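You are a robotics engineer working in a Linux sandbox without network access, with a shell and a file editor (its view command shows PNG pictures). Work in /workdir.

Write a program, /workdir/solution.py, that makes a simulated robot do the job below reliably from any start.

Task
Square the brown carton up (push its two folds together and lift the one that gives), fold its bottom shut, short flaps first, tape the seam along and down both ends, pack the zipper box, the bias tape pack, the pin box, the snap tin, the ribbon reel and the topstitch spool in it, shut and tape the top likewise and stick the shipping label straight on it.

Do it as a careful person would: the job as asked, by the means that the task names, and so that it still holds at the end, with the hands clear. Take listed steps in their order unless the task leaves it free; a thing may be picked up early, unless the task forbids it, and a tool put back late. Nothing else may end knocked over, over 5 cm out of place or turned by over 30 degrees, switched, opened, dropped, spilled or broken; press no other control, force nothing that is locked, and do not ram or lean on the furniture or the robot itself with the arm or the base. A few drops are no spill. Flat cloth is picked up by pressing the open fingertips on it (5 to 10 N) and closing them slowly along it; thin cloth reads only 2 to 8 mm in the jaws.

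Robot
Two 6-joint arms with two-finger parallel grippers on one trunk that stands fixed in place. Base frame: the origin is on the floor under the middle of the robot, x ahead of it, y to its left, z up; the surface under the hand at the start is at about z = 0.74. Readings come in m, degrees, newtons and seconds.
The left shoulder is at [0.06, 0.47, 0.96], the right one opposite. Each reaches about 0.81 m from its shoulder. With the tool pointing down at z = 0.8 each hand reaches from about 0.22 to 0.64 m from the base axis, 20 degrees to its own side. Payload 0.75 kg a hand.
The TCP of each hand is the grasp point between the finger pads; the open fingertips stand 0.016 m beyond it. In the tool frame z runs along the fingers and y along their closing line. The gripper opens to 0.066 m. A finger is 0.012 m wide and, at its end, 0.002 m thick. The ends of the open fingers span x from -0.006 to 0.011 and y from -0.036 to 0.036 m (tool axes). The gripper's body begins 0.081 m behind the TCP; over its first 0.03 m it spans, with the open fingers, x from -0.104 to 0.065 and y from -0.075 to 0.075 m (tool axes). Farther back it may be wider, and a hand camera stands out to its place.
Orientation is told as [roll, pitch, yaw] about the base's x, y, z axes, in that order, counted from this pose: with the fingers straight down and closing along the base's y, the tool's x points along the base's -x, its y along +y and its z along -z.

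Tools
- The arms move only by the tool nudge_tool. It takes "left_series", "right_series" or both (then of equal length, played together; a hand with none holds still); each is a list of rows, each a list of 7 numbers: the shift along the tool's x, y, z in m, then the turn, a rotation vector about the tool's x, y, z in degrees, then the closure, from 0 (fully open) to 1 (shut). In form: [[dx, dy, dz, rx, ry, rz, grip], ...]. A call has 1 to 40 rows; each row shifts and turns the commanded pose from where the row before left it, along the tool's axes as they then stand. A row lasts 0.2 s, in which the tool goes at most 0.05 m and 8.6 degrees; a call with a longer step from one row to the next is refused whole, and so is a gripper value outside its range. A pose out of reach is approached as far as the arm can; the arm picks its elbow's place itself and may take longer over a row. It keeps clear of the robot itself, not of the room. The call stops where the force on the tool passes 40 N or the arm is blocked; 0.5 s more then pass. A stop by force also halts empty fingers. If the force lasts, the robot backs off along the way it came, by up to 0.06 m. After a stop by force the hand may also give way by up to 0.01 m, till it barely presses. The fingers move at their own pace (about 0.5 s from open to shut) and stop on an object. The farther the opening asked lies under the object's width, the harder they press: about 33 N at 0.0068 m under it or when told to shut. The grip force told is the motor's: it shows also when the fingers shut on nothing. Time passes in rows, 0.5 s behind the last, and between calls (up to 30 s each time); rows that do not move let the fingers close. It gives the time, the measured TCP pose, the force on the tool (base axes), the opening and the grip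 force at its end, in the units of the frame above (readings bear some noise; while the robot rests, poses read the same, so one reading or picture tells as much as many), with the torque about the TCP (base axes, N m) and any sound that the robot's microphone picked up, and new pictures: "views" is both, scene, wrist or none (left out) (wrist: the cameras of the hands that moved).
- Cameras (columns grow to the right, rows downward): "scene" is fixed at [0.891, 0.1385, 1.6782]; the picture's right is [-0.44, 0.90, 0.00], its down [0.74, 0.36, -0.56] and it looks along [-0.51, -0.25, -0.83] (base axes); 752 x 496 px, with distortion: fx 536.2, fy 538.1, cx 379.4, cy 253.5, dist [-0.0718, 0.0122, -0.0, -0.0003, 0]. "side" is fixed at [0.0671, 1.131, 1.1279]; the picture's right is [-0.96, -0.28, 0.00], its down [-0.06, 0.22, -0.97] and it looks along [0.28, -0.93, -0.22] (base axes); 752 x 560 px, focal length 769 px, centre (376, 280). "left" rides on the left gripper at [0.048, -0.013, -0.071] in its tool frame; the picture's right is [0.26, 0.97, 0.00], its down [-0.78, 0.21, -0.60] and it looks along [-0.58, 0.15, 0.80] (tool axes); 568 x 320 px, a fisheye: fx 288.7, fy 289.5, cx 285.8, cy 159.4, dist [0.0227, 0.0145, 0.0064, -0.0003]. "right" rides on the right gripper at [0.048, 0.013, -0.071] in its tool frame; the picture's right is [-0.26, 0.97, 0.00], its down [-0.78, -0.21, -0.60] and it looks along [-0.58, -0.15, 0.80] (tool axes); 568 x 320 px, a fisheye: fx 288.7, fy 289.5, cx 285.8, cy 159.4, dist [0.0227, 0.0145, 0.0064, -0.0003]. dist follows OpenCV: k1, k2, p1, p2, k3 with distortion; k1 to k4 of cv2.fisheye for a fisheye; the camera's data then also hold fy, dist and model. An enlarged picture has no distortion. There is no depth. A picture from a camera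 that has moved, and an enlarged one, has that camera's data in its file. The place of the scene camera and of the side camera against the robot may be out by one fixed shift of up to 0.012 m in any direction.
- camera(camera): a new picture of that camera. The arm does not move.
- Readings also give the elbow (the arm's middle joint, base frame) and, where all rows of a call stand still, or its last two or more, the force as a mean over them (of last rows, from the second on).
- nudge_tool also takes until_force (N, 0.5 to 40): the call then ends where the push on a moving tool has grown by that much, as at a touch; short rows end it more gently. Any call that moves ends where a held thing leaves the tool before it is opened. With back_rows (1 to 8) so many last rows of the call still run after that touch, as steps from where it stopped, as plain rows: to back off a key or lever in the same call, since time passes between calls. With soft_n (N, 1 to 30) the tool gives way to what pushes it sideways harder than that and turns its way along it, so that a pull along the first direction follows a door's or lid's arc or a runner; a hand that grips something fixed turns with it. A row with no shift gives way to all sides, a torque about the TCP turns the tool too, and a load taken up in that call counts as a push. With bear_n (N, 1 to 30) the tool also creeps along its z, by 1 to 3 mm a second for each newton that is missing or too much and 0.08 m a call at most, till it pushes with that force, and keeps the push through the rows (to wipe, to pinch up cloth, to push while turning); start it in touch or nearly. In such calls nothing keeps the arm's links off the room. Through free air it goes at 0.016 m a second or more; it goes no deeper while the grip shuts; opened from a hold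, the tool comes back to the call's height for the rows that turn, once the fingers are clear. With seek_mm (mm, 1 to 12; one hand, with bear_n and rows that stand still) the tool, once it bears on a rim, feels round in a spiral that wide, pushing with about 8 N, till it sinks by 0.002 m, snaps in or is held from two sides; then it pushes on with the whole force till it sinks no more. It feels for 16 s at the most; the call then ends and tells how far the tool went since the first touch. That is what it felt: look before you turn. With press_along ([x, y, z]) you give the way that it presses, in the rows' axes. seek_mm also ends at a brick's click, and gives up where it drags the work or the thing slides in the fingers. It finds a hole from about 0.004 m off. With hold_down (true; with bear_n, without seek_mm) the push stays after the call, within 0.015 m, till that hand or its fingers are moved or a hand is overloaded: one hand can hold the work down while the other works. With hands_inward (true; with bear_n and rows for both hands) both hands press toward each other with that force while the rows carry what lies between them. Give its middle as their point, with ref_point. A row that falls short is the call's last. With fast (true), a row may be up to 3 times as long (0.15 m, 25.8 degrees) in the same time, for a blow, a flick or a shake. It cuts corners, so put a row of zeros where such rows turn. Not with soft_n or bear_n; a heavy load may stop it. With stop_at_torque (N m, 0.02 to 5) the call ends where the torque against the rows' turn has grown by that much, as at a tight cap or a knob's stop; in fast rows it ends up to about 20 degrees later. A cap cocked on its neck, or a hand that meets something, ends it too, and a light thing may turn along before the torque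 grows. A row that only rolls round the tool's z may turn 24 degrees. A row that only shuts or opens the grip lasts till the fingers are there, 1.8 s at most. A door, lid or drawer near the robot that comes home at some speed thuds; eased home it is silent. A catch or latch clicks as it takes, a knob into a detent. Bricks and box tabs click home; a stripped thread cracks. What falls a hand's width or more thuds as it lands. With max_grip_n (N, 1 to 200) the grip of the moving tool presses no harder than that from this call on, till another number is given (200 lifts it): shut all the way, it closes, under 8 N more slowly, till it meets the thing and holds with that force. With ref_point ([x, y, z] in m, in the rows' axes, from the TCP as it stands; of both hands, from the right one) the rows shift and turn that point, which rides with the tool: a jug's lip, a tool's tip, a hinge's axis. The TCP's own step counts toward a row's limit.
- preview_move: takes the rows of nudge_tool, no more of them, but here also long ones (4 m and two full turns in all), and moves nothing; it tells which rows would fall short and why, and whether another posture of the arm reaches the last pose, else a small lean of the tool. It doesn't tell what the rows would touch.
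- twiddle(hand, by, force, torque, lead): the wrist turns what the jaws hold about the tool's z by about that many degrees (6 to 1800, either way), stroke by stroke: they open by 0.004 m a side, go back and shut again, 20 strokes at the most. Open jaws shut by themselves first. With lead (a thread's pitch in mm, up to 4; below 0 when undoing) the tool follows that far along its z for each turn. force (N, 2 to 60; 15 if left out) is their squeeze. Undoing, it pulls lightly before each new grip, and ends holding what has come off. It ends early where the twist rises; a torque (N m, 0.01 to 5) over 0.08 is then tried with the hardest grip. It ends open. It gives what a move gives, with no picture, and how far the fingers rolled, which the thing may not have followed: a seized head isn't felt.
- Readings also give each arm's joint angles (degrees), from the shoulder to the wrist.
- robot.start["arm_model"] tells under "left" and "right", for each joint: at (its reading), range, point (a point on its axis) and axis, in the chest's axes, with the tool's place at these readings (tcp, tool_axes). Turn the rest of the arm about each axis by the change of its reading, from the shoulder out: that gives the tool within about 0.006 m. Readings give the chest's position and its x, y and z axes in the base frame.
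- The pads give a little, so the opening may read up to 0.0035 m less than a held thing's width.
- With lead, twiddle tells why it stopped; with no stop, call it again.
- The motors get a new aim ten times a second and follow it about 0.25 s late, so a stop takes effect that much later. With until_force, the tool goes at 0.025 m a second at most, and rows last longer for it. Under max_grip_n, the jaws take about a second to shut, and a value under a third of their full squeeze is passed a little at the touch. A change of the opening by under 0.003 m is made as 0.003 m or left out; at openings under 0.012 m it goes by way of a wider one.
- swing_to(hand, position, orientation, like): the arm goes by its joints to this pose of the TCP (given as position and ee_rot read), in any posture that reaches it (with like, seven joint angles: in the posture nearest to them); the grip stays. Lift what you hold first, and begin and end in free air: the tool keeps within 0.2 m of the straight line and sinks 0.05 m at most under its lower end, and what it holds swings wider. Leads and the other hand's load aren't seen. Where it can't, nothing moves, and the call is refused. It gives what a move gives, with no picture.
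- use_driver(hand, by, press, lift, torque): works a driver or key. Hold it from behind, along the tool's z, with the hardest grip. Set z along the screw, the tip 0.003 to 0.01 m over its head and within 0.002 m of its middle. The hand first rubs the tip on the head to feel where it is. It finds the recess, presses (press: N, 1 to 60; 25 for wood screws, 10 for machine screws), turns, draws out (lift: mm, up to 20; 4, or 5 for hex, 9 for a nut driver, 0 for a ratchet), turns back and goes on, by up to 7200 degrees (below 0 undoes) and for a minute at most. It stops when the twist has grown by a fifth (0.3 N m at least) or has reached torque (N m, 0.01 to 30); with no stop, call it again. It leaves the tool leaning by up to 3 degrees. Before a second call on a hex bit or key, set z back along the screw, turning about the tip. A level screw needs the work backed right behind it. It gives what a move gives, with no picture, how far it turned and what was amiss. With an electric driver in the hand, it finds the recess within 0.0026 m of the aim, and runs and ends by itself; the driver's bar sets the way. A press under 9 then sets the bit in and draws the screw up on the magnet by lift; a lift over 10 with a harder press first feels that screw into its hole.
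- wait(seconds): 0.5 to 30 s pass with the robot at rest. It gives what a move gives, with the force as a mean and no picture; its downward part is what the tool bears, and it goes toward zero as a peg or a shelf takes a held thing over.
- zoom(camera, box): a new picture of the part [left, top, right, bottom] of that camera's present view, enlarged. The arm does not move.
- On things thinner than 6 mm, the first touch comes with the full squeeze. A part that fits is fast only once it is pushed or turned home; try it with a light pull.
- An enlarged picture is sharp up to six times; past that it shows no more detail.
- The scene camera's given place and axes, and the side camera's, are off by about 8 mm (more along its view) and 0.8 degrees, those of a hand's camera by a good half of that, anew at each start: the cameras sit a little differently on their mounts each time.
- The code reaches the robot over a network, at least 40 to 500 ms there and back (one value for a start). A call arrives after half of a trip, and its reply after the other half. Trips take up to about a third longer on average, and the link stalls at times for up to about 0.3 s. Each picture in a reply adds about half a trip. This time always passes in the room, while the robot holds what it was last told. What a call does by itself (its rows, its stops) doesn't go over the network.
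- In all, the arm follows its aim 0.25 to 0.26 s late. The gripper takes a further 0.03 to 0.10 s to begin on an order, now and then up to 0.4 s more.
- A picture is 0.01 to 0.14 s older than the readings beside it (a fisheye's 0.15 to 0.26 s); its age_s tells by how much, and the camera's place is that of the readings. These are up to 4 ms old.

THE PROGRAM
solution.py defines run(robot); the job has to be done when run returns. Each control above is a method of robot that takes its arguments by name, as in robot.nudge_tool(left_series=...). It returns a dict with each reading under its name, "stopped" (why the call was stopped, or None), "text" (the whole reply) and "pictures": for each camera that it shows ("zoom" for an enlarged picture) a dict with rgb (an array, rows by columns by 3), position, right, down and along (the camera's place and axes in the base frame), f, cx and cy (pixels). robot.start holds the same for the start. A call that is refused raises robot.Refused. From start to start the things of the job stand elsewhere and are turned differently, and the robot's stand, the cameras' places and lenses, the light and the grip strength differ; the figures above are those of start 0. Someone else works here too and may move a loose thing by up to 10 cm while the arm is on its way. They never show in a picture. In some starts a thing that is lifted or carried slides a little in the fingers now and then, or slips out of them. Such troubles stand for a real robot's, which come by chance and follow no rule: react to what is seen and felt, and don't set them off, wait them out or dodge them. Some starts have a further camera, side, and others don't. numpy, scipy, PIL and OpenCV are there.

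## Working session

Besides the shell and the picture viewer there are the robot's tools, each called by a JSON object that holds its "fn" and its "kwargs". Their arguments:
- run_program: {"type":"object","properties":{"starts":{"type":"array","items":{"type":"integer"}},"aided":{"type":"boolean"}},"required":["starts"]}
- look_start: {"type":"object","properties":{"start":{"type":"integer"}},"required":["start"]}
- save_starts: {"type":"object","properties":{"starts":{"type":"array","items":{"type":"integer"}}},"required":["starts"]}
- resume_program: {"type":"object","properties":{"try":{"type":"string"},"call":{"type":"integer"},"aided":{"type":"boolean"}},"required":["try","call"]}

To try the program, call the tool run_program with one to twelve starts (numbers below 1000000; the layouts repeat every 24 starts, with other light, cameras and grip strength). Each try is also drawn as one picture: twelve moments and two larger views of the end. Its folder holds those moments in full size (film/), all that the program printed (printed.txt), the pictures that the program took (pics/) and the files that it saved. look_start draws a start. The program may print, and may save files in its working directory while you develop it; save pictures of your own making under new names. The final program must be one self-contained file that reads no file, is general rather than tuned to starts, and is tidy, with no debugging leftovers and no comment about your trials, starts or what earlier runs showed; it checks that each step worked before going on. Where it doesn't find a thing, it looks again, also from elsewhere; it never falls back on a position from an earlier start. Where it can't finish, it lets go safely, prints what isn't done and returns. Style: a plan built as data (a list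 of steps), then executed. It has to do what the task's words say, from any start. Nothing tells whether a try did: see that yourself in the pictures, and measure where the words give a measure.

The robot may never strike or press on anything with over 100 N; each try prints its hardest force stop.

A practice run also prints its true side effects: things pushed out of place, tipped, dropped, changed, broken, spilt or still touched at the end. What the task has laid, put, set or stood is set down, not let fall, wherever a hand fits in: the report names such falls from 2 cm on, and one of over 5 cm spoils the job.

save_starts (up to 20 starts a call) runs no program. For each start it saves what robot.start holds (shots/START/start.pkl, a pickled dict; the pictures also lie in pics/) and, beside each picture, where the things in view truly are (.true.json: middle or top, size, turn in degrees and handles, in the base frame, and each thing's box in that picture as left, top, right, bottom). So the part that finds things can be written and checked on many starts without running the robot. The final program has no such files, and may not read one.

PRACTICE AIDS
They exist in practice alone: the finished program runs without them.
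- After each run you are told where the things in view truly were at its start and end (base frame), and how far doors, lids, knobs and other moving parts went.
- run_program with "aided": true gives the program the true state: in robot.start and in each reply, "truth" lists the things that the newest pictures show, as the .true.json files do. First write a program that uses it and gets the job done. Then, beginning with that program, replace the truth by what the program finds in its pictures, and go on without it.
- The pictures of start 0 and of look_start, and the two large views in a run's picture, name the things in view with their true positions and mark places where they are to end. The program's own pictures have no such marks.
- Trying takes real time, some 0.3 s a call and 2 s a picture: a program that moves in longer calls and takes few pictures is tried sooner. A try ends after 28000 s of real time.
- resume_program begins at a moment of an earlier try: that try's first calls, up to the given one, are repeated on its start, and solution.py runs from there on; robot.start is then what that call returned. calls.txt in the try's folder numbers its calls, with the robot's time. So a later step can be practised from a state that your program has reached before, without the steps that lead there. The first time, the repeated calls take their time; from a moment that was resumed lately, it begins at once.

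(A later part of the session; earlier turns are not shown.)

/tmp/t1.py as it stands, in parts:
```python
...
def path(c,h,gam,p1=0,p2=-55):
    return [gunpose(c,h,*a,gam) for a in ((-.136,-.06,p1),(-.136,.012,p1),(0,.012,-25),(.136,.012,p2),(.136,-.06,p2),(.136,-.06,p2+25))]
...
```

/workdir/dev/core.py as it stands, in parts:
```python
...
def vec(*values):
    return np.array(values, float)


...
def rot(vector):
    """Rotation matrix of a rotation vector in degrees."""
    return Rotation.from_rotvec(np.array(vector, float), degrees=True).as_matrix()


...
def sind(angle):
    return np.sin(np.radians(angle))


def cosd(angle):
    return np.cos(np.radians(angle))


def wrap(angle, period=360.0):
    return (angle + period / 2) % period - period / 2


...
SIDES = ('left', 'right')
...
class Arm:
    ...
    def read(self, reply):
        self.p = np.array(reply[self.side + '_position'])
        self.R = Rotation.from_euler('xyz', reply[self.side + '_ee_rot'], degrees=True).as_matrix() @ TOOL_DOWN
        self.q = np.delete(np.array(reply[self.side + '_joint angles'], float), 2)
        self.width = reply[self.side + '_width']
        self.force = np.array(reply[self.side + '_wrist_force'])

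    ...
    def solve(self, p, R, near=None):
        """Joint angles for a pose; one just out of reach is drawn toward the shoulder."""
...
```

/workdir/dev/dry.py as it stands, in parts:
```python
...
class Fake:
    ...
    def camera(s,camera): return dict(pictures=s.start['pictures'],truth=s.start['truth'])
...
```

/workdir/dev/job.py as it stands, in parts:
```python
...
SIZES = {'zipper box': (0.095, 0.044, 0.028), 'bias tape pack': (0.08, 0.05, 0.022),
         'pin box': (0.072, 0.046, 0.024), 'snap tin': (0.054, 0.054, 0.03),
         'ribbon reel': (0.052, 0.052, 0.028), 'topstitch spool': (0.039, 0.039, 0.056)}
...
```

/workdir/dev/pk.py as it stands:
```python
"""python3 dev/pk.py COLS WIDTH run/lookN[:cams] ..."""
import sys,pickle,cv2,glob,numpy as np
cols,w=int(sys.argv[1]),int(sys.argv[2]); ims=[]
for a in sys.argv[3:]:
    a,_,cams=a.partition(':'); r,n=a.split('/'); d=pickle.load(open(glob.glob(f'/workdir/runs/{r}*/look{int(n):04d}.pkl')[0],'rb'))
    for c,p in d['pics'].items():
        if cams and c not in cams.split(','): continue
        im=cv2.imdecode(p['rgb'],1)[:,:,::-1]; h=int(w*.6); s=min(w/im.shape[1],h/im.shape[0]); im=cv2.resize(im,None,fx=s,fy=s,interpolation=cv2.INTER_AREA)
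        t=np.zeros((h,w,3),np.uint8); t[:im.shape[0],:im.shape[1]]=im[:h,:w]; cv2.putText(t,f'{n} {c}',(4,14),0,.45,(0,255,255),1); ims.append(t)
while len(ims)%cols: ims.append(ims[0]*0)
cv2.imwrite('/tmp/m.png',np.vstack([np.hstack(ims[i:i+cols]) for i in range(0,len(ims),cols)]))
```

```bash
cd /workdir; W=200 dev/L 073_start20 "pack \['pin" | head -50; python3 - <<'E'
import cv2,glob
fs=sorted(glob.glob('/workdir/runs/073_start20/film/*')); print(fs)
E
python3 dev/pk.py 4 400 073_start20/297 073_start20/363 073_start20/395 073_start20/443 073_start6/248 073_start6/256
```

```text
== pack ['pin box'] call 443 t=722
   item pin box 355,609,752 off -5,-1,0 yaw -2.0 tilt 0
      shut 0.0454
   item pin box 337,63,752 off 2,-6,0 yaw 43.0 tilt 0
      shut 0.0456
   [474] T carton(393,-87,792 yaw -38.0 tilt 90)  bt=-45 ft=-50 lt=47 lw=87 rt=0 rw=87
   carton packing 339,-156,740 -38.0 bia(48,-7,18 t0) pin(16,27,44 t3) rib(3,50,18 t0)
== pack ['zipper box'] call 474 t=776
   item zipper box 307,260,754 off 0,0,0 yaw 80.0 tilt 0
      shut 0.0432
   item zipper box 332,60,754 off -3,-9,0 yaw -137.0 tilt 0
      shut 0.0440
   [504] T carton(345,-101,792 yaw -21.0 tilt 90)  bt=-45 ft=-49 lt=47 lw=87 rt=0 rw=87
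   carton packing 314,-182,740 -21.0 zip(-55,-11,29 t90) bia(54,-9,18 t0) pin(3,7,34 t34) rib(7,52,18 t0)
== pack ['topstitch spool'] call 504 t=829
   item topstitch spool 319,727,759 off 0,0,0 yaw 45.0 tilt 90
      shut 0.0000
      missed 0.0000
   item topstitch spool 296,753,759 off -23,26,0 yaw 44.0 tilt 90
   item topstitch spool 296,753,759 off 0,0,0 yaw 44.0 tilt 90
      shut 0.0000
      missed 0.0000
   item topstitch spool 306,745,759 off 10,-8,0 yaw 41.0 tilt 90
      shut 0.0456
      missed 0.0456
   item topstitch spool 300,749,759 off -6,4,0 yaw 41.0 tilt 90
      shut 0.0000
      missed 0.0000
   item topstitch spool 268,784,759 off -32,35,0 yaw 39.0 tilt 90
   SETBACK the topstitch spool could not be picked up
   item topstitch spool 268,784,759 off 0,0,0 yaw 39.0 tilt 90
      shut 0.0000
      missed 0.0000
   item topstitch spool 245,803,759 off -23,19,0 yaw 34.0 tilt 90
   item topstitch spool 245,803,759 off 0,0,0 yaw 34.0 tilt 90
      shut 0.0000
      missed 0.0000
   NOTE 558 heard: thud
   item topstitch spool -20,869,19 off -265,66,0 yaw -97.0 tilt 90
   item topstitch spool -20,869,19 off 0,0,0 yaw -97.0 tilt 90
      shut 0.0000
      missed 0.0000
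   item topstitch spool -20,869,19 off 0,0,0 yaw -97.0 tilt 90
      shut 0.0000
      missed 0.0000
   SETBACK the topstitch spool could not be picked up
   item topstitch spool -20,869,19 off 0,0,0 yaw -97.0 tilt 90
      shut 0.0000
      missed 0.0000
   item topstitch spool -20,869,19 off 0,0,0 yaw -97.0 tilt 90
['/workdir/runs/073_start20/film/00_0s.png', '/workdir/runs/073_start20/film/01_37s.png', '/workdir/runs/073_start20/film/02_72s.png', '/workdir/runs/073_start20/film/03_112s.png', '/workdir/runs/073_start20/film/04_160s.png', '/workdir/runs/073_start20/film/05_229s.png', '/workdir/runs/073_start20/film/06_359s.png', '/workdir/runs/073_start20/film/07_498s.png', '/workdir/runs/073_start20/film/08_653s.png', '/workdir/runs/073_start20/film/09_770s.png', '/workdir/runs/073_start20/film/10_903s.png', '/workdir/runs/073_start20/film/11_1010s.png']
```

View /tmp/m.png

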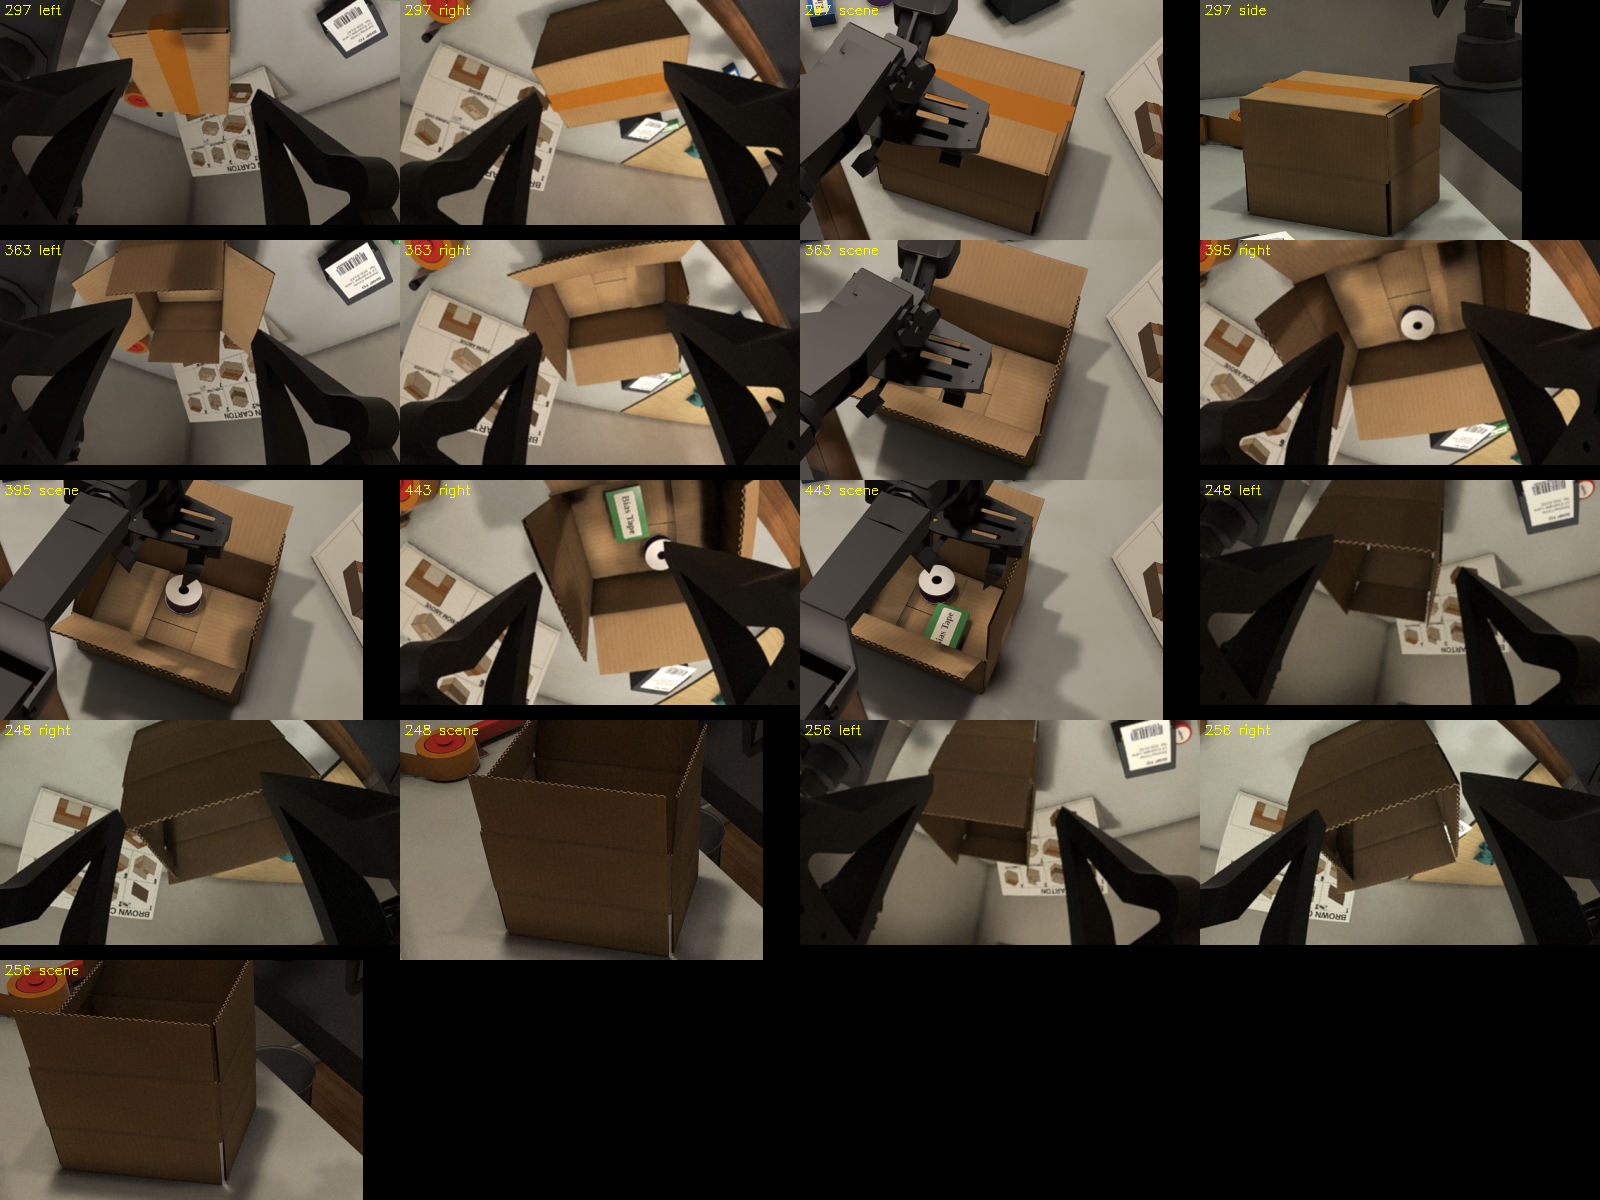

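```bash
cd /workdir
python3 dev/pk.py 3 540 073_start20/3 073_start20/6 073_start20/9 073_start6/3 073_start6/6 073_start6/9 073_start9/3 073_start9/6 073_start9/9; python3 -c "
import cv2,scipy,numpy,sys; print(cv2.__version__,scipy.__version__,numpy.__version__,sys.version)"; ls runs/*/look*.pkl | wc -l
```

```text
4.12.0 1.16.1 2.3.5 3.13.15 (main, Aug  5 2026, 12:25:43) [GCC 15.3.0]
718
```

View /tmp/m.png

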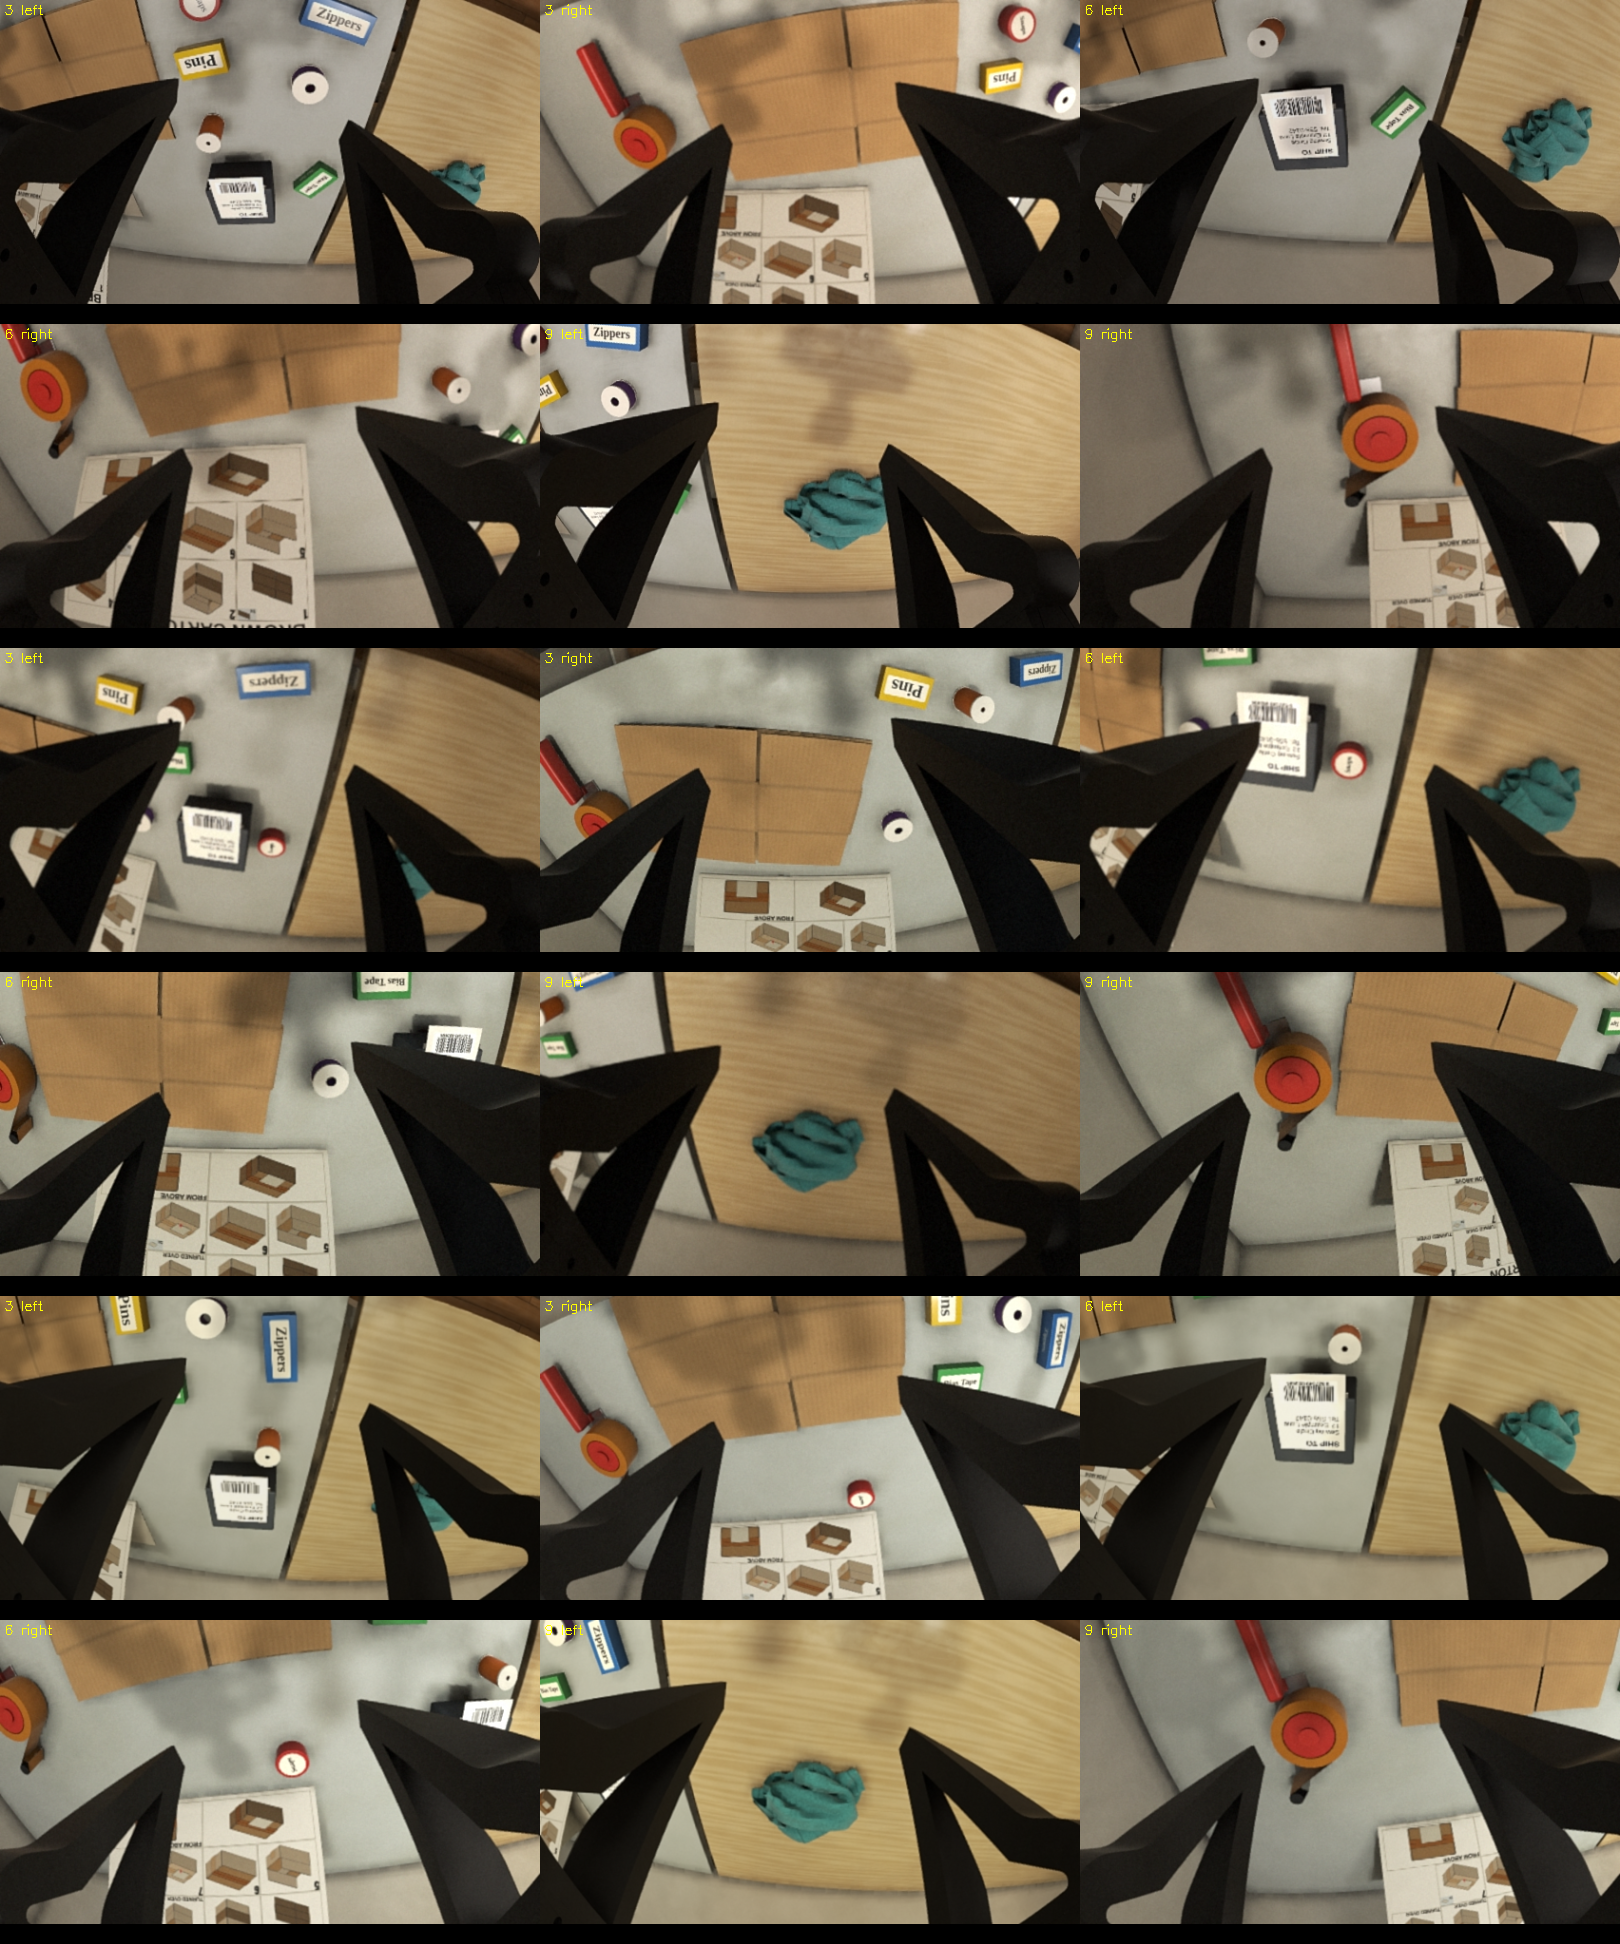

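```bash
cd /workdir; cat > dev/data.py <<'E'
"""index of saved looks"""
import glob,pickle,cv2,numpy as np,os,re
def load(f):
    d=pickle.load(open(f,'rb'))
    for p in d['pics'].values(): p['rgb']=cv2.imdecode(p['rgb'],1)
    d['file']=f; d['name']=re.sub(r'.*runs/(\d+)_\D*(\d*).*look0*(\d+).*',r'\1_\2/\3',f); d['start']=int(re.search(r'start(\d+)',f)[1]) if 'start' in f else -1
    return d
def index():
    c='/tmp/index.pkl'; I=pickle.load(open(c,'rb')) if os.path.exists(c) else {}
    for f in sorted(glob.glob('/workdir/runs/*/look*.pkl')):
        if f not in I: d=pickle.load(open(f,'rb')); I[f]=(d['tag'],{k:v for k,v in d['info'].items() if isinstance(v,(str,float,int))})
    pickle.dump(I,open(c,'wb')); return I
def files(tag,run='',**kw): return [f for f,(t,i) in index().items() if t==tag and re.search(run,f) and all(i.get(k)==v for k,v in kw.items())]
def get(s):
    r,n=s.split('/'); a,_,b=r.partition('_'); return load(glob.glob(f'/workdir/runs/{a}_*{b}/look{int(n):04d}.pkl' if b else f'/workdir/runs/{a}_*/look{int(n):04d}.pkl')[0])
def sheet(ims,cols,path='/tmp/m.png',scale=1):
    h=max(i.shape[0] for i in ims); w=max(i.shape[1] for i in ims); T=[]
    for i in ims:
        t=np.zeros((h,w,3),np.uint8); t[:i.shape[0],:i.shape[1]]=i if i.ndim==3 else i[...,None]; T.append(t)
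    while len(T)%cols: T.append(T[0]*0)
    m=np.vstack([np.hstack(T[i:i+cols]) for i in range(0,len(T),cols)])
    cv2.imwrite(path,cv2.resize(m,None,fx=scale,fy=scale,interpolation=cv2.INTER_AREA if scale<1 else cv2.INTER_CUBIC)[:,:,::-1])
E
cd dev; python3 - <<'E'
from data import *
import collections
I=index(); print(collections.Counter((t,i.get('state',i.get('name',''))) for t,i in I.values())); print(sorted(set(f.split('/')[3] for f in I)))
ims=[]
for n in ('zipper box','bias tape pack','pin box','snap tin','ribbon reel','topstitch spool'):
    fs=files('item','07[23]',name=n)
    for f in (fs[0],fs[len(fs)//2]):
        d=load(f); ims.append(d['pics'][d['info']['hand']]['rgb'][:200,90:490])
sheet(ims,4)
E
```

```text
Counter({('peek', ''): 241, ('flat', ''): 161, ('survey', ''): 63, ('item', 'ribbon reel'): 46, ('item', 'pin box'): 32, ('item', 'bias tape pack'): 26, ('item', 'topstitch spool'): 26, ('item', 'zipper box'): 17, ('carton', 'open'): 16, ('gun', ''): 15, ('item', 'snap tin'): 14, ('carton', 'short folded'): 9, ('carton', 'creased'): 9, ('carton', 'both held'): 9, ('carton', 'held'): 9, ('roller', ''): 6, ('carton', 'taped'): 6, ('carton', 'packing'): 5, ('carton', 'spread'): 3, ('carton', 'lying'): 3, ('spot', 'ribbon reel'): 1, ('spot', 'topstitch spool'): 1})
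['066_start16', '066_start23', '066_start4', '066_start9', '067_start16', '068_start16', '069_start16', '070_start0', '070_start10', '070_start16', '070_start23', '070_start4', '070_start6', '071_start0', '072_start0', '072_start10', '072_start16', '072_start4', '072_start6', '073_start13', '073_start16', '073_start2', '073_start20', '073_start6', '073_start9']
```

View /tmp/m.png

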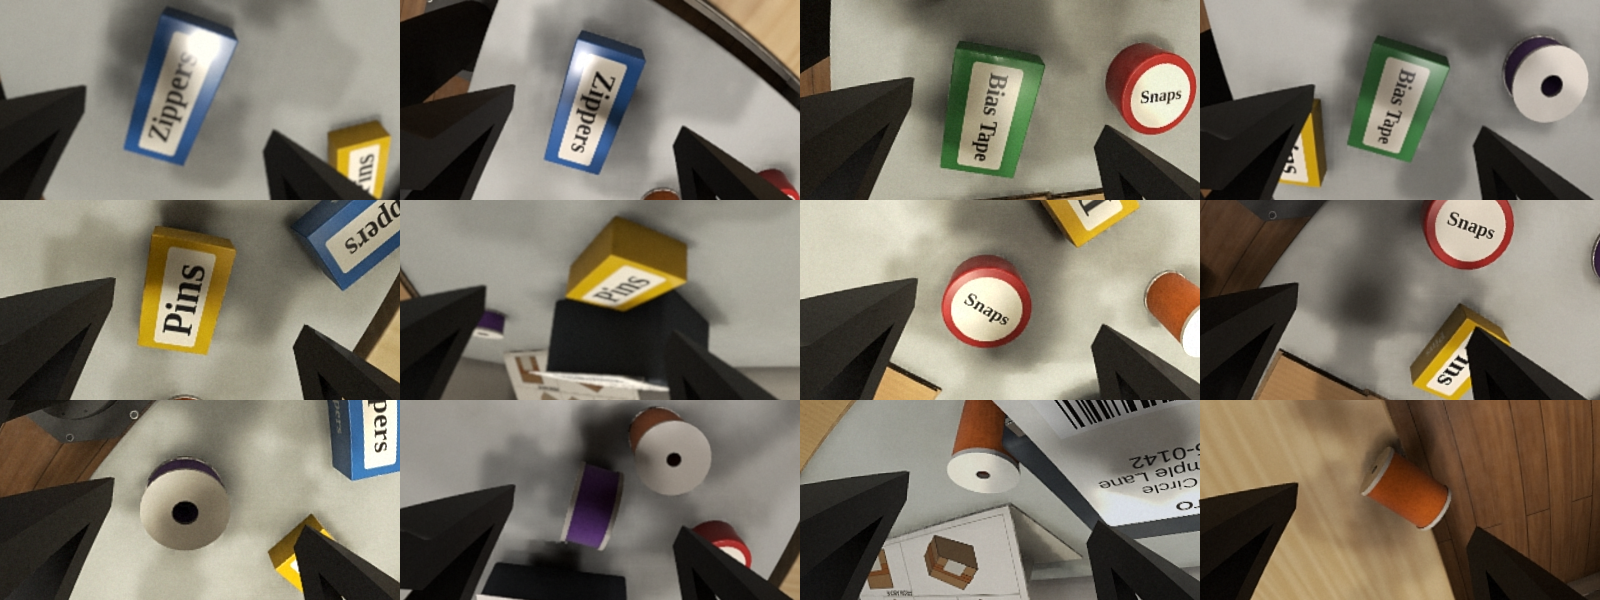

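```bash
cd /workdir/dev; cat > sight.py <<'E'
from core import *
import cv2

# ---------------------------------------------------------------- pictures

# Hue, its tolerance, and the saturations between which a pixel comes to count as of that colour.
COLOURS = {'brown': (30, 16, 0.14, 0.34), 'orange': (26, 14, 0.55, 0.75), 'red': (0, 14, 0.3, 0.55),
           'yellow': (49, 11, 0.5, 0.7), 'green': (128, 28, 0.2, 0.4), 'blue': (213, 16, 0.25, 0.45),
           'purple': (277, 28, 0.2, 0.4)}
# The open fingers as the left hand's camera sees them; the right one sees their mirror image.
FINGER_OUTLINES = ([(-1, 0.66), (-0.97, -0.19), (-0.35, -0.33), (-0.34, -0.17), (-0.69, 0.66)],
                   [(0.28, 0.66), (0.22, -0.11), (0.27, -0.17), (0.72, 0.17), (1.05, 0.2), (1.05, 0.66)])


class Picture:
    """A picture with its camera's place and axes, white-balanced on the grey table."""

    def __init__(self, data, side=None):
        self.data, self.side = data, side
        self.place, self.axes = np.array(data['position']), np.c_[data['right'], data['down'], data['along']]
        self.focus, self.centre = vec(data['f'], data.get('fy', data['f'])), vec(data['cx'], data['cy'])
        rgb = cv2.GaussianBlur(data['rgb'].astype(np.float32), (0, 0), 0.7)
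        self.clear = np.pad(np.ones(np.array(rgb.shape[:2]) - 4, np.float32), 2)
        if side:
            for outline in FINGER_OUTLINES:
                corners = np.array(outline) * (1 if side == 'left' else -1, 1) * self.focus + self.centre
                cv2.fillPoly(self.clear, [np.int32(corners)], 0)
        sample = rgb[::3, ::3].reshape(-1, 3)
        grey = sample[(sample.min(axis=1) > 60) & (sample.min(axis=1) > 0.8 * sample.max(axis=1))]
        if len(grey) > 300:
            rgb /= np.median(grey / grey.mean(axis=1, keepdims=True), axis=0)
        self.tones = np.log(rgb + 25)
        self.hue, saturation, self.value = cv2.split(cv2.cvtColor(rgb, cv2.COLOR_RGB2HSV))
        self.saturation = saturation * self.value / (self.value + 6)
        self.shares = {}

    def share(self, colour):
        """For each pixel, how surely it has this colour."""
        if colour not in self.shares:
            if colour in COLOURS:
                hue, tolerance, low, high = COLOURS[colour]
                share = (np.clip(2.5 - 2 * np.abs(wrap(self.hue - hue)) / tolerance, 0, 1)
                         * np.clip((self.saturation - low) / (high - low), 0, 1) * np.clip(self.value / 10 - 1.2, 0, 1))
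            elif colour == 'dark':
                share = np.clip(2 - self.value / 45, 0, 1)
            else:
                share = np.clip(3 - self.saturation / 0.1, 0, 1) * np.clip(self.value / 30 - 2, 0, 1)
            self.shares[colour] = share.astype(np.float32)
        return self.shares[colour]

    def project(self, points, nudge=None):
        """Pixels of points; a nudge turns (degrees) and shifts the camera."""
        place, axes = self.pose(nudge)
        q = (points - place) @ axes
        aside = np.hypot(q[..., 0], q[..., 1]) + 1e-9
        return self.centre + self.focus * q[..., :2] * (self.spread(np.arctan2(aside, q[..., 2])) / aside)[..., None]

    def pose(self, nudge=None):
        return (self.place, self.axes) if nudge is None else (self.place + nudge[3:], rot(nudge[:3]) @ self.axes)

    def spread(self, angle):
        """How far from the picture's middle, in focal lengths, the lens puts a ray at this angle to its axis."""
        k = self.data.get('dist', (0, 0))
        if self.data.get('model') == 'fisheye':
            return angle * np.polyval([*k[::-1], 1], angle ** 2)
        radius = np.tan(np.minimum(angle, 1.0))
        return radius * np.polyval([k[1], k[0], 1], radius ** 2)

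    def on_level(self, pixels, height):
        """Where the rays of pixels meet a level plane."""
        q = (np.asarray(pixels, float) - self.centre) / self.focus
        radius, angles = np.linalg.norm(q, axis=-1, keepdims=True) + 1e-9, np.linspace(0, 1.3, 200)
        angle = np.interp(radius, self.spread(angles), angles)
        rays = np.concatenate([q / radius * np.sin(angle), np.cos(angle)], axis=-1) @ self.axes.T
        return self.place + rays * (height - self.place[2]) / np.minimum(rays[..., 2:], -1e-3)

    @staticmethod
    def read(image, pixels):
        grid = np.float32(pixels).reshape(len(pixels), -1, 2)
        return cv2.remap(image, grid, None, cv2.INTER_LINEAR).reshape(*pixels.shape[:-1], *image.shape[2:])


# ---------------------------------------------------------------- fitting shapes to pictures

class Solid:
    """A box, or a cylinder along z, of one colour. `rims` tells which edges between its faces show too."""

    def __init__(self, size, colour, round_=False, rims=0.0, weight=1.0):
        self.colour, self.rims, self.weight, self.round = colour, rims, weight, round_
        turns = np.radians(np.arange(0, 360, 15)) if round_ else np.radians([45, 135, 225, 315])
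        ring = np.c_[np.cos(turns), np.sin(turns)] * np.array(size[:2]) / (2 if round_ else np.sqrt(2))
        count, ahead = len(ring), np.roll(ring, -1, axis=0)
        sides = (ahead - ring)[:, ::-1] * (1, -1)
        sides /= np.linalg.norm(sides, axis=1, keepdims=True)
        self.normals = np.vstack([np.c_[sides, np.zeros(count)], Z, -Z])
        self.offsets = np.r_[(sides * ring).sum(axis=1), size[2] / 2, size[2] / 2]
        level = np.full(count, size[2] / 2)
        self.starts = np.vstack([np.c_[ring, level], np.c_[ring, -level], np.c_[ring, -level]])
        self.ends = np.vstack([np.c_[ahead, level], np.c_[ahead, -level], np.c_[ring, level]])
        each = np.arange(count)
        self.faces = np.c_[np.tile(each, 3), np.r_[each * 0 + count, each * 0 + count + 1, (each - 1) % count]]
        self.sharp = np.arange(3 * count) < (2 * count if round_ else 12)

    def edges(self, eye, spacing):
        """Points on the edges seen from an eye, their directions, and whether they are on the outline."""
        facing = (self.normals @ eye > self.offsets)[self.faces].sum(axis=1)
        chosen = np.flatnonzero((facing == 1) | (facing == 2) & self.sharp & (self.rims > 0))
        ways = self.ends - self.starts
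        counts = np.int32(np.round(np.linalg.norm(ways[chosen], axis=1) / spacing) + self.round * 0.5).clip(self.round)
        index = np.repeat(chosen, counts)
        shares = np.concatenate([(np.arange(count) + 0.5) / count for count in counts] + [[]])
        return self.starts[index] + ways[index] * shares[:, None], ways[index], facing[index] == 1

    def crossing(self, eye, points):
        """Where the rays from an eye enter the solid, as shares of the way to points; infinite if they miss."""
        slope = (points - eye) @ self.normals.T
        share = (self.offsets - self.normals @ eye) / np.where(np.abs(slope) < 1e-12, 1e-12, slope)
        enter, leave = np.where(slope < 0, share, 0).max(axis=1), np.where(slope >= 0, share, np.inf).min(axis=1)
        return np.where(enter < leave, enter, np.inf)


def placed(poses, owner, points):
    return np.einsum('nij,nj->ni', np.array([R for _, R in poses])[owner], points) + np.array([p for p, _ in poses])[owner]


def first_hits(solids, poses, eye, points):
    """For rays from the eye through points: which solid each meets first, and at what share of the way."""
    shares = np.array([solid.crossing((eye - p) @ R, (points - p) @ R) for solid, (p, R) in zip(solids, poses)])
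    return shares.argmin(axis=0), shares.min(axis=0)


class Contour:
    """The edges of posed solids that a picture shows, and the picture's edges across them within a reach."""

    def __init__(self, picture, nudge, solids, poses, reach):
        eye = picture.pose(nudge)[0]
        pixel = np.linalg.norm(np.mean([p for p, _ in poses], axis=0) - eye) / picture.focus[0]
        parts = [solid.edges((eye - p) @ R, 7 * pixel) for solid, (p, R) in zip(solids, poses)]
        owner = np.concatenate([np.full(len(part[0]), index) for index, part in enumerate(parts)])
        local, ways, outline = map(np.concatenate, zip(*parts))
        points = placed(poses, owner, local)
        ways = placed(poses, owner, local + ways) - points
        out = np.cross(ways, points - eye)
        out *= np.sign(np.einsum('ni,ni->n', out, points - placed(poses, owner, 0 * local)))[:, None]
        out *= pixel / (np.linalg.norm(out, axis=1, keepdims=True) + 1e-12)
        pixels = picture.project(points, nudge)
        along = picture.project(points + 0.01 * ways, nudge) - pixels
        along /= np.linalg.norm(along, axis=1, keepdims=True) + 1e-12
        across = along[:, ::-1] * (1, -1)
        across *= np.sign(np.einsum('ni,ni->n', across, picture.project(points + out, nudge) - pixels))[:, None]
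        distance = np.linalg.norm(points - eye, axis=1)
        seen = (1 - first_hits(solids, poses, eye, points + 0.3 * out * outline[:, None])[1]) * distance < 0.0015
        behind, share = first_hits(solids, poses, eye, points + 2.5 * out)
        colours = np.array([solid.colour for solid in solids])
        alike = np.isfinite(share) & (colours[behind] == colours[owner])
        seam = alike & outline & (np.abs(share - 1) * distance < 0.009)
        weight = np.array([solid.weight for solid in solids])[owner] * np.where(seam, 0.4, 1)
        weight = weight * np.where(outline, 1, np.array([solid.rims for solid in solids])[owner])
        keep = seen & (weight > 0) & (picture.read(picture.clear, pixels) > 0.9)
        self.picture, self.owner, self.local, self.weight = picture, owner[keep], local[keep], weight[keep]
        self.pixels, self.across, self.free = pixels[keep], across[keep], ~alike[keep]
        self.offsets, self.strengths = np.zeros((2, keep.sum(), 5))
        if keep.any():
            self.search(along[keep], colours[self.owner], reach)

    def search(self, along, colours, reach):
        picture, steps = self.picture, np.arange(-reach - 4, reach + 5)
        grid = (self.pixels[:, None, None] + steps[:, None, None] * self.across[:, None, None]
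                + vec(-2.5, 0, 2.5)[:, None] * along[:, None, None])
        tones = picture.read(picture.tones, grid)
        rises = tones[:, 2:] - tones[:, :-2]
        rises = rises + 2 * (rises - rises.mean(axis=-1, keepdims=True))
        mean = np.linalg.norm(rises.mean(axis=2), axis=-1)
        contrast = mean * np.clip(1.3 - np.linalg.norm(rises.std(axis=2), axis=-1) / (mean + 1e-6), 0, 1)[...]
        share = np.zeros(grid.shape[:2])
        for colour in set(colours):
            share[colours == colour] = picture.read(picture.share(colour), grid[colours == colour]).mean(axis=2)
        inner, outer = share[:, 1:-7], share[:, 7:-1]
        gate = np.where(self.free[:, None], 0.25 * inner + 0.75 * np.clip(inner - outer, 0, 1), np.minimum(inner, outer) * 0.6)
        clear = picture.read(picture.clear, grid[:, :, 1])
        before, here, after = mean[:, 2:-4], mean[:, 3:-3], mean[:, 4:-2]
        strength = ((here >= before) & (here > after)) * (0.08 + gate) * clear[:, 4:-4]
        strength *= 1 - np.exp(-(contrast[:, 3:-3] / 0.12) ** 2)
        offsets = steps[4:-4] + 0.5 * (after - before) / np.maximum(2 * here - before - after, 1e-6)
        best = np.argsort(-strength, axis=1)[:, :5]
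        self.offsets, self.strengths = np.take_along_axis(offsets, best, 1), np.take_along_axis(strength, best, 1)

    def shifts(self, nudge, poses):
        """How far the edges move across themselves with other poses."""
        return ((self.picture.project(placed(poses, self.owner, self.local), nudge) - self.pixels) * self.across).sum(axis=1)

    def support(self):
        """For each edge point, how well an edge of the picture lies on it."""
        return (self.strengths * np.exp(-self.offsets ** 2 / 6)).max(axis=1, initial=0)


class Fit:
    """Finds the numbers of a model, and a nudge for each camera, that lay the model's edges on the pictures'.

    `posing` gives the solids' poses for the numbers; `spread` tells how far these may be from their guess."""

    def __init__(self, pictures, solids, posing, guess, spread, nudge_spread):
        self.pictures, self.solids, self.posing = pictures, solids, posing
        self.guess = np.r_[guess, np.zeros(6 * len(pictures))]
        self.scale = np.r_[spread, np.tile(np.repeat(nudge_spread, 3), len(pictures))]
        self.state, self.count = np.zeros(len(self.guess)), len(guess)

    def unpack(self, state):
        numbers = self.guess + self.scale * state
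        return numbers[:self.count], numbers[self.count:].reshape(-1, 6)

    @property
    def numbers(self):
        return self.unpack(self.state)[0]

    def contours(self, reach):
        numbers, nudges = self.unpack(self.state)
        poses = self.posing(numbers)
        return [Contour(picture, nudge, self.solids, poses, reach) for picture, nudge in zip(self.pictures, nudges)]

    def improve(self, reach, starts=1):
        contours, columns = self.contours(reach), []
        steady = self.posing(self.numbers)
        for index, step in enumerate(np.eye(len(self.state)) * 0.01):
            numbers, nudges = self.unpack(self.state + step)
            poses = self.posing(numbers) if index < self.count else steady
            columns.append(np.concatenate([contour.shifts(nudge, poses) / 0.01 for contour, nudge in zip(contours, nudges)]))
        J = np.array(columns).T
        offsets, strengths, weights = (np.concatenate([getattr(contour, name) for contour in contours])
                                       for name in ('offsets', 'strengths', 'weight'))
        steps = np.random.default_rng(0).normal(size=(starts, len(self.state)))
        steps *= (np.linspace(0, 0.6 * reach, starts) / (np.sqrt(np.mean((steps @ J.T) ** 2, axis=1)) + 1e-9))[:, None]
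        for blur in np.geomspace(max(1.2, reach / 3), 1.2, 10):
            likely = strengths * np.exp(-0.5 * ((offsets - (steps @ J.T)[..., None]) / blur) ** 2)
            total = likely.sum(axis=2) + 1e-9
            pull = J.T * (0.3 * weights * total / (total + 0.15) / blur ** 2)[:, None]
            aims = (likely * offsets).sum(axis=2) / total
            steps = np.linalg.solve(pull @ J + np.eye(len(self.state)), pull @ aims[..., None] - self.state[:, None])[..., 0]
        scores = 0.3 * np.log1p(total / 0.15) @ weights - 0.5 * ((self.state + steps) ** 2).sum(axis=1)
        self.state = self.state + steps[scores.argmax()]
        return self

    def settle(self, reach):
        while reach > 7:
            self.improve(reach, 24)
            reach = int(reach * 0.55)
        return self.improve(5).improve(3)

    def quality(self, owners=None):
        """The share of the edges that the pictures bear out, and how many edge points there are."""
        contours = self.contours(3)
        weights = np.concatenate([contour.weight * (owners is None or np.isin(contour.owner, owners)) for contour in contours])
        support = np.concatenate([np.minimum(1, contour.support() / 0.4) for contour in contours])
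        return support @ weights / (weights.sum() + 1e-6), weights.sum()


# ---------------------------------------------------------------- shapes of the job's things

CARTON_SOLIDS = [Solid(size, 'brown') for sizes in (((0.24, 0.004, 0.101), (0.17, 0.004, 0.093)),
                                                    ((0.238, 0.004, 0.085), (0.166, 0.004, 0.085)),
                                                    ((0.238, 0.004, 0.085), (0.166, 0.004, 0.085))) for size in sizes * 2]


def carton_poses(middle, R, shear, bottom, top):
    """The four walls, from the front one round to the left, then the bottom flaps and the top flaps in that order."""
    slant = vec(cosd(shear), sind(shear), 0)
    walls = []
    for along, centre in ((X, -0.085 * slant), (slant, 0.12 * X), (-X, 0.085 * slant), (-slant, -0.12 * X)):
        inward = vec(-along[1], along[0], 0)
        walls.append((centre - 0.002 * inward, np.c_[along, inward, Z]))
    flaps = []
    for end, angles in ((1, bottom), (-1, top)):
        for (centre, W), angle, height in zip(walls, angles, (0.0505, 0.0465) * 2):
            c, s = cosd(angle), end * sind(angle)
            F = W @ np.array([[1, 0, 0], [0, c, s], [0, -s, c]])
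            flaps.append((centre + end * (Z * height + F[:, 2] * 0.0425), F))
    return [(middle + R @ p, R @ F) for p, F in walls + flaps]
E
cat > vt.py <<'E'
"""vision test helpers"""
from sight import *
from data import *
from job import SIZES
COL=dict(zip(SIZES,('blue','green','yellow','red','purple','orange')))
def truth_carton(T):
    t=T['brown carton']; g=lambda n,d:T.get('brown carton '+n,{}).get('now',d)
    sh=g('left wall',g('right wall',180-g('back wall',178)))
    roll=90 if t['tilt']<45 else 0 if t['centre'][2]>.85 else 180
    R=rot(Z*t['yaw'])@rot(X*roll); mid=np.array(t['centre'])+R@(vec(0,.002,0)+.085*vec(cosd(sh),sind(sh),0))
    W=('front','right','back','left')
    return mid,R,sh,[g(w+' bottom flap',0) for w in W],[g(w+' top flap',0) for w in W]
def draw(fit,k,scale=1):
    c=fit.contours(3)[k]; im=cv2.resize(fit.pictures[k].data['rgb'],None,fx=scale,fy=scale,interpolation=cv2.INTER_CUBIC)
    ed=cv2.resize(np.uint8(fit.pictures[k].clear>.5),None,fx=scale,fy=scale); im[cv2.morphologyEx(ed,cv2.MORPH_GRADIENT,np.ones((2,2)))>0]=(0,80,255)
    for p,s in zip(c.pixels,c.support()): cv2.circle(im,tuple(np.int32(((p+.5)*scale-.5)*16)),16,(0,255,0) if s>.25 else (255,0,255),-1,8,4)
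    return im
E
python3 - <<'E'
from vt import *
import time
ims=[]
for f in files('flat','073')[::9][:4]+files('carton','073_start20')[:5]:
    d=load(f); tc=truth_carton({**d['Tall'],**d['T']}); poses=carton_poses(*tc)
    for s in SIDES:
        t=time.time(); P=Picture(d['pics'][s],s); F=Fit([P],CARTON_SOLIDS,lambda n:poses,[],[],(3,.008)).settle(30)
        n=F.unpack(F.state)[1][0]; print(d['name'],s,np.round(n[:3],1),np.round(n[3:]*1000),np.round(F.quality(),2),'%.2f'%(time.time()-t)); ims.append(draw(F,0))
sheet(ims,3)
E
```

```text
066_16/73 left [-2.7  1.4  0.7] [ 0. -5. -0.] [  0.92 139.2 ] 0.05
066_16/73 right [ 1.3 -2.4  3.3] [-9. -3.  4.] [  0.82 115.4 ] 0.05
073_16/64 left [-3.1  1.2  0.1] [ 2.  0. -6.] [  0.95 163.6 ] 0.06
073_16/64 right [ 0.8 -1.4  3.3] [0. 3. 9.] [  0.84 143.6 ] 0.06
073_20/105 left [ 0.3 -2.5  0.7] [-3. -2.  1.] [  0.93 142.2 ] 0.05
073_20/105 right [-1.6  0.5  2.8] [-2.  2.  4.] [  0.83 140.  ] 0.06
073_6/206 left [-3.   0.7  1.1] [-7.  1.  0.] [  0.82 166.6 ] 0.06
073_6/206 right [ 3.8  1.5 -0.6] [  3.   4. -10.] [  0.85 159.8 ] 0.05
073_20/154 left [ 0.3 -2.5  1.4] [-1. -0.  0.] [  0.84 248.  ] 0.07
073_20/154 right [-1.7 -0.4  3.7] [-0. -8.  1.] [  0.93 191.8 ] 0.06
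073_20/162 left [ 0.1 -3.2  1.7] [-7. -1. -1.] [  0.78 223.2 ] 0.06
073_20/162 right [-1.9 -0.4  3.8] [ 0. -7.  2.] [  0.91 212.  ] 0.06
073_20/181 left [ 0.4 -3.2  1.2] [-4.  3. -0.] [  0.75 218.8 ] 0.06
073_20/181 right [-2.1 -0.   2.7] [-2. -3.  4.] [  0.92 192.  ] 0.06
073_20/196 left [1.  3.2 4.8] [-2. -3.  1.] [  0.43 137.4 ] 0.07
073_20/196 right [-0.8 -2.3  4.3] [-5. -0. -2.] [ 0.4 89. ] 0.06
073_20/203 left [-0.4 -1.9 -0.2] [-4. -3.  1.] [  0.79 159.8 ] 0.07
073_20/203 right [-2.  -0.6  3.3] [-1. -4.  1.] [  0.84 153.6 ] 0.05
```

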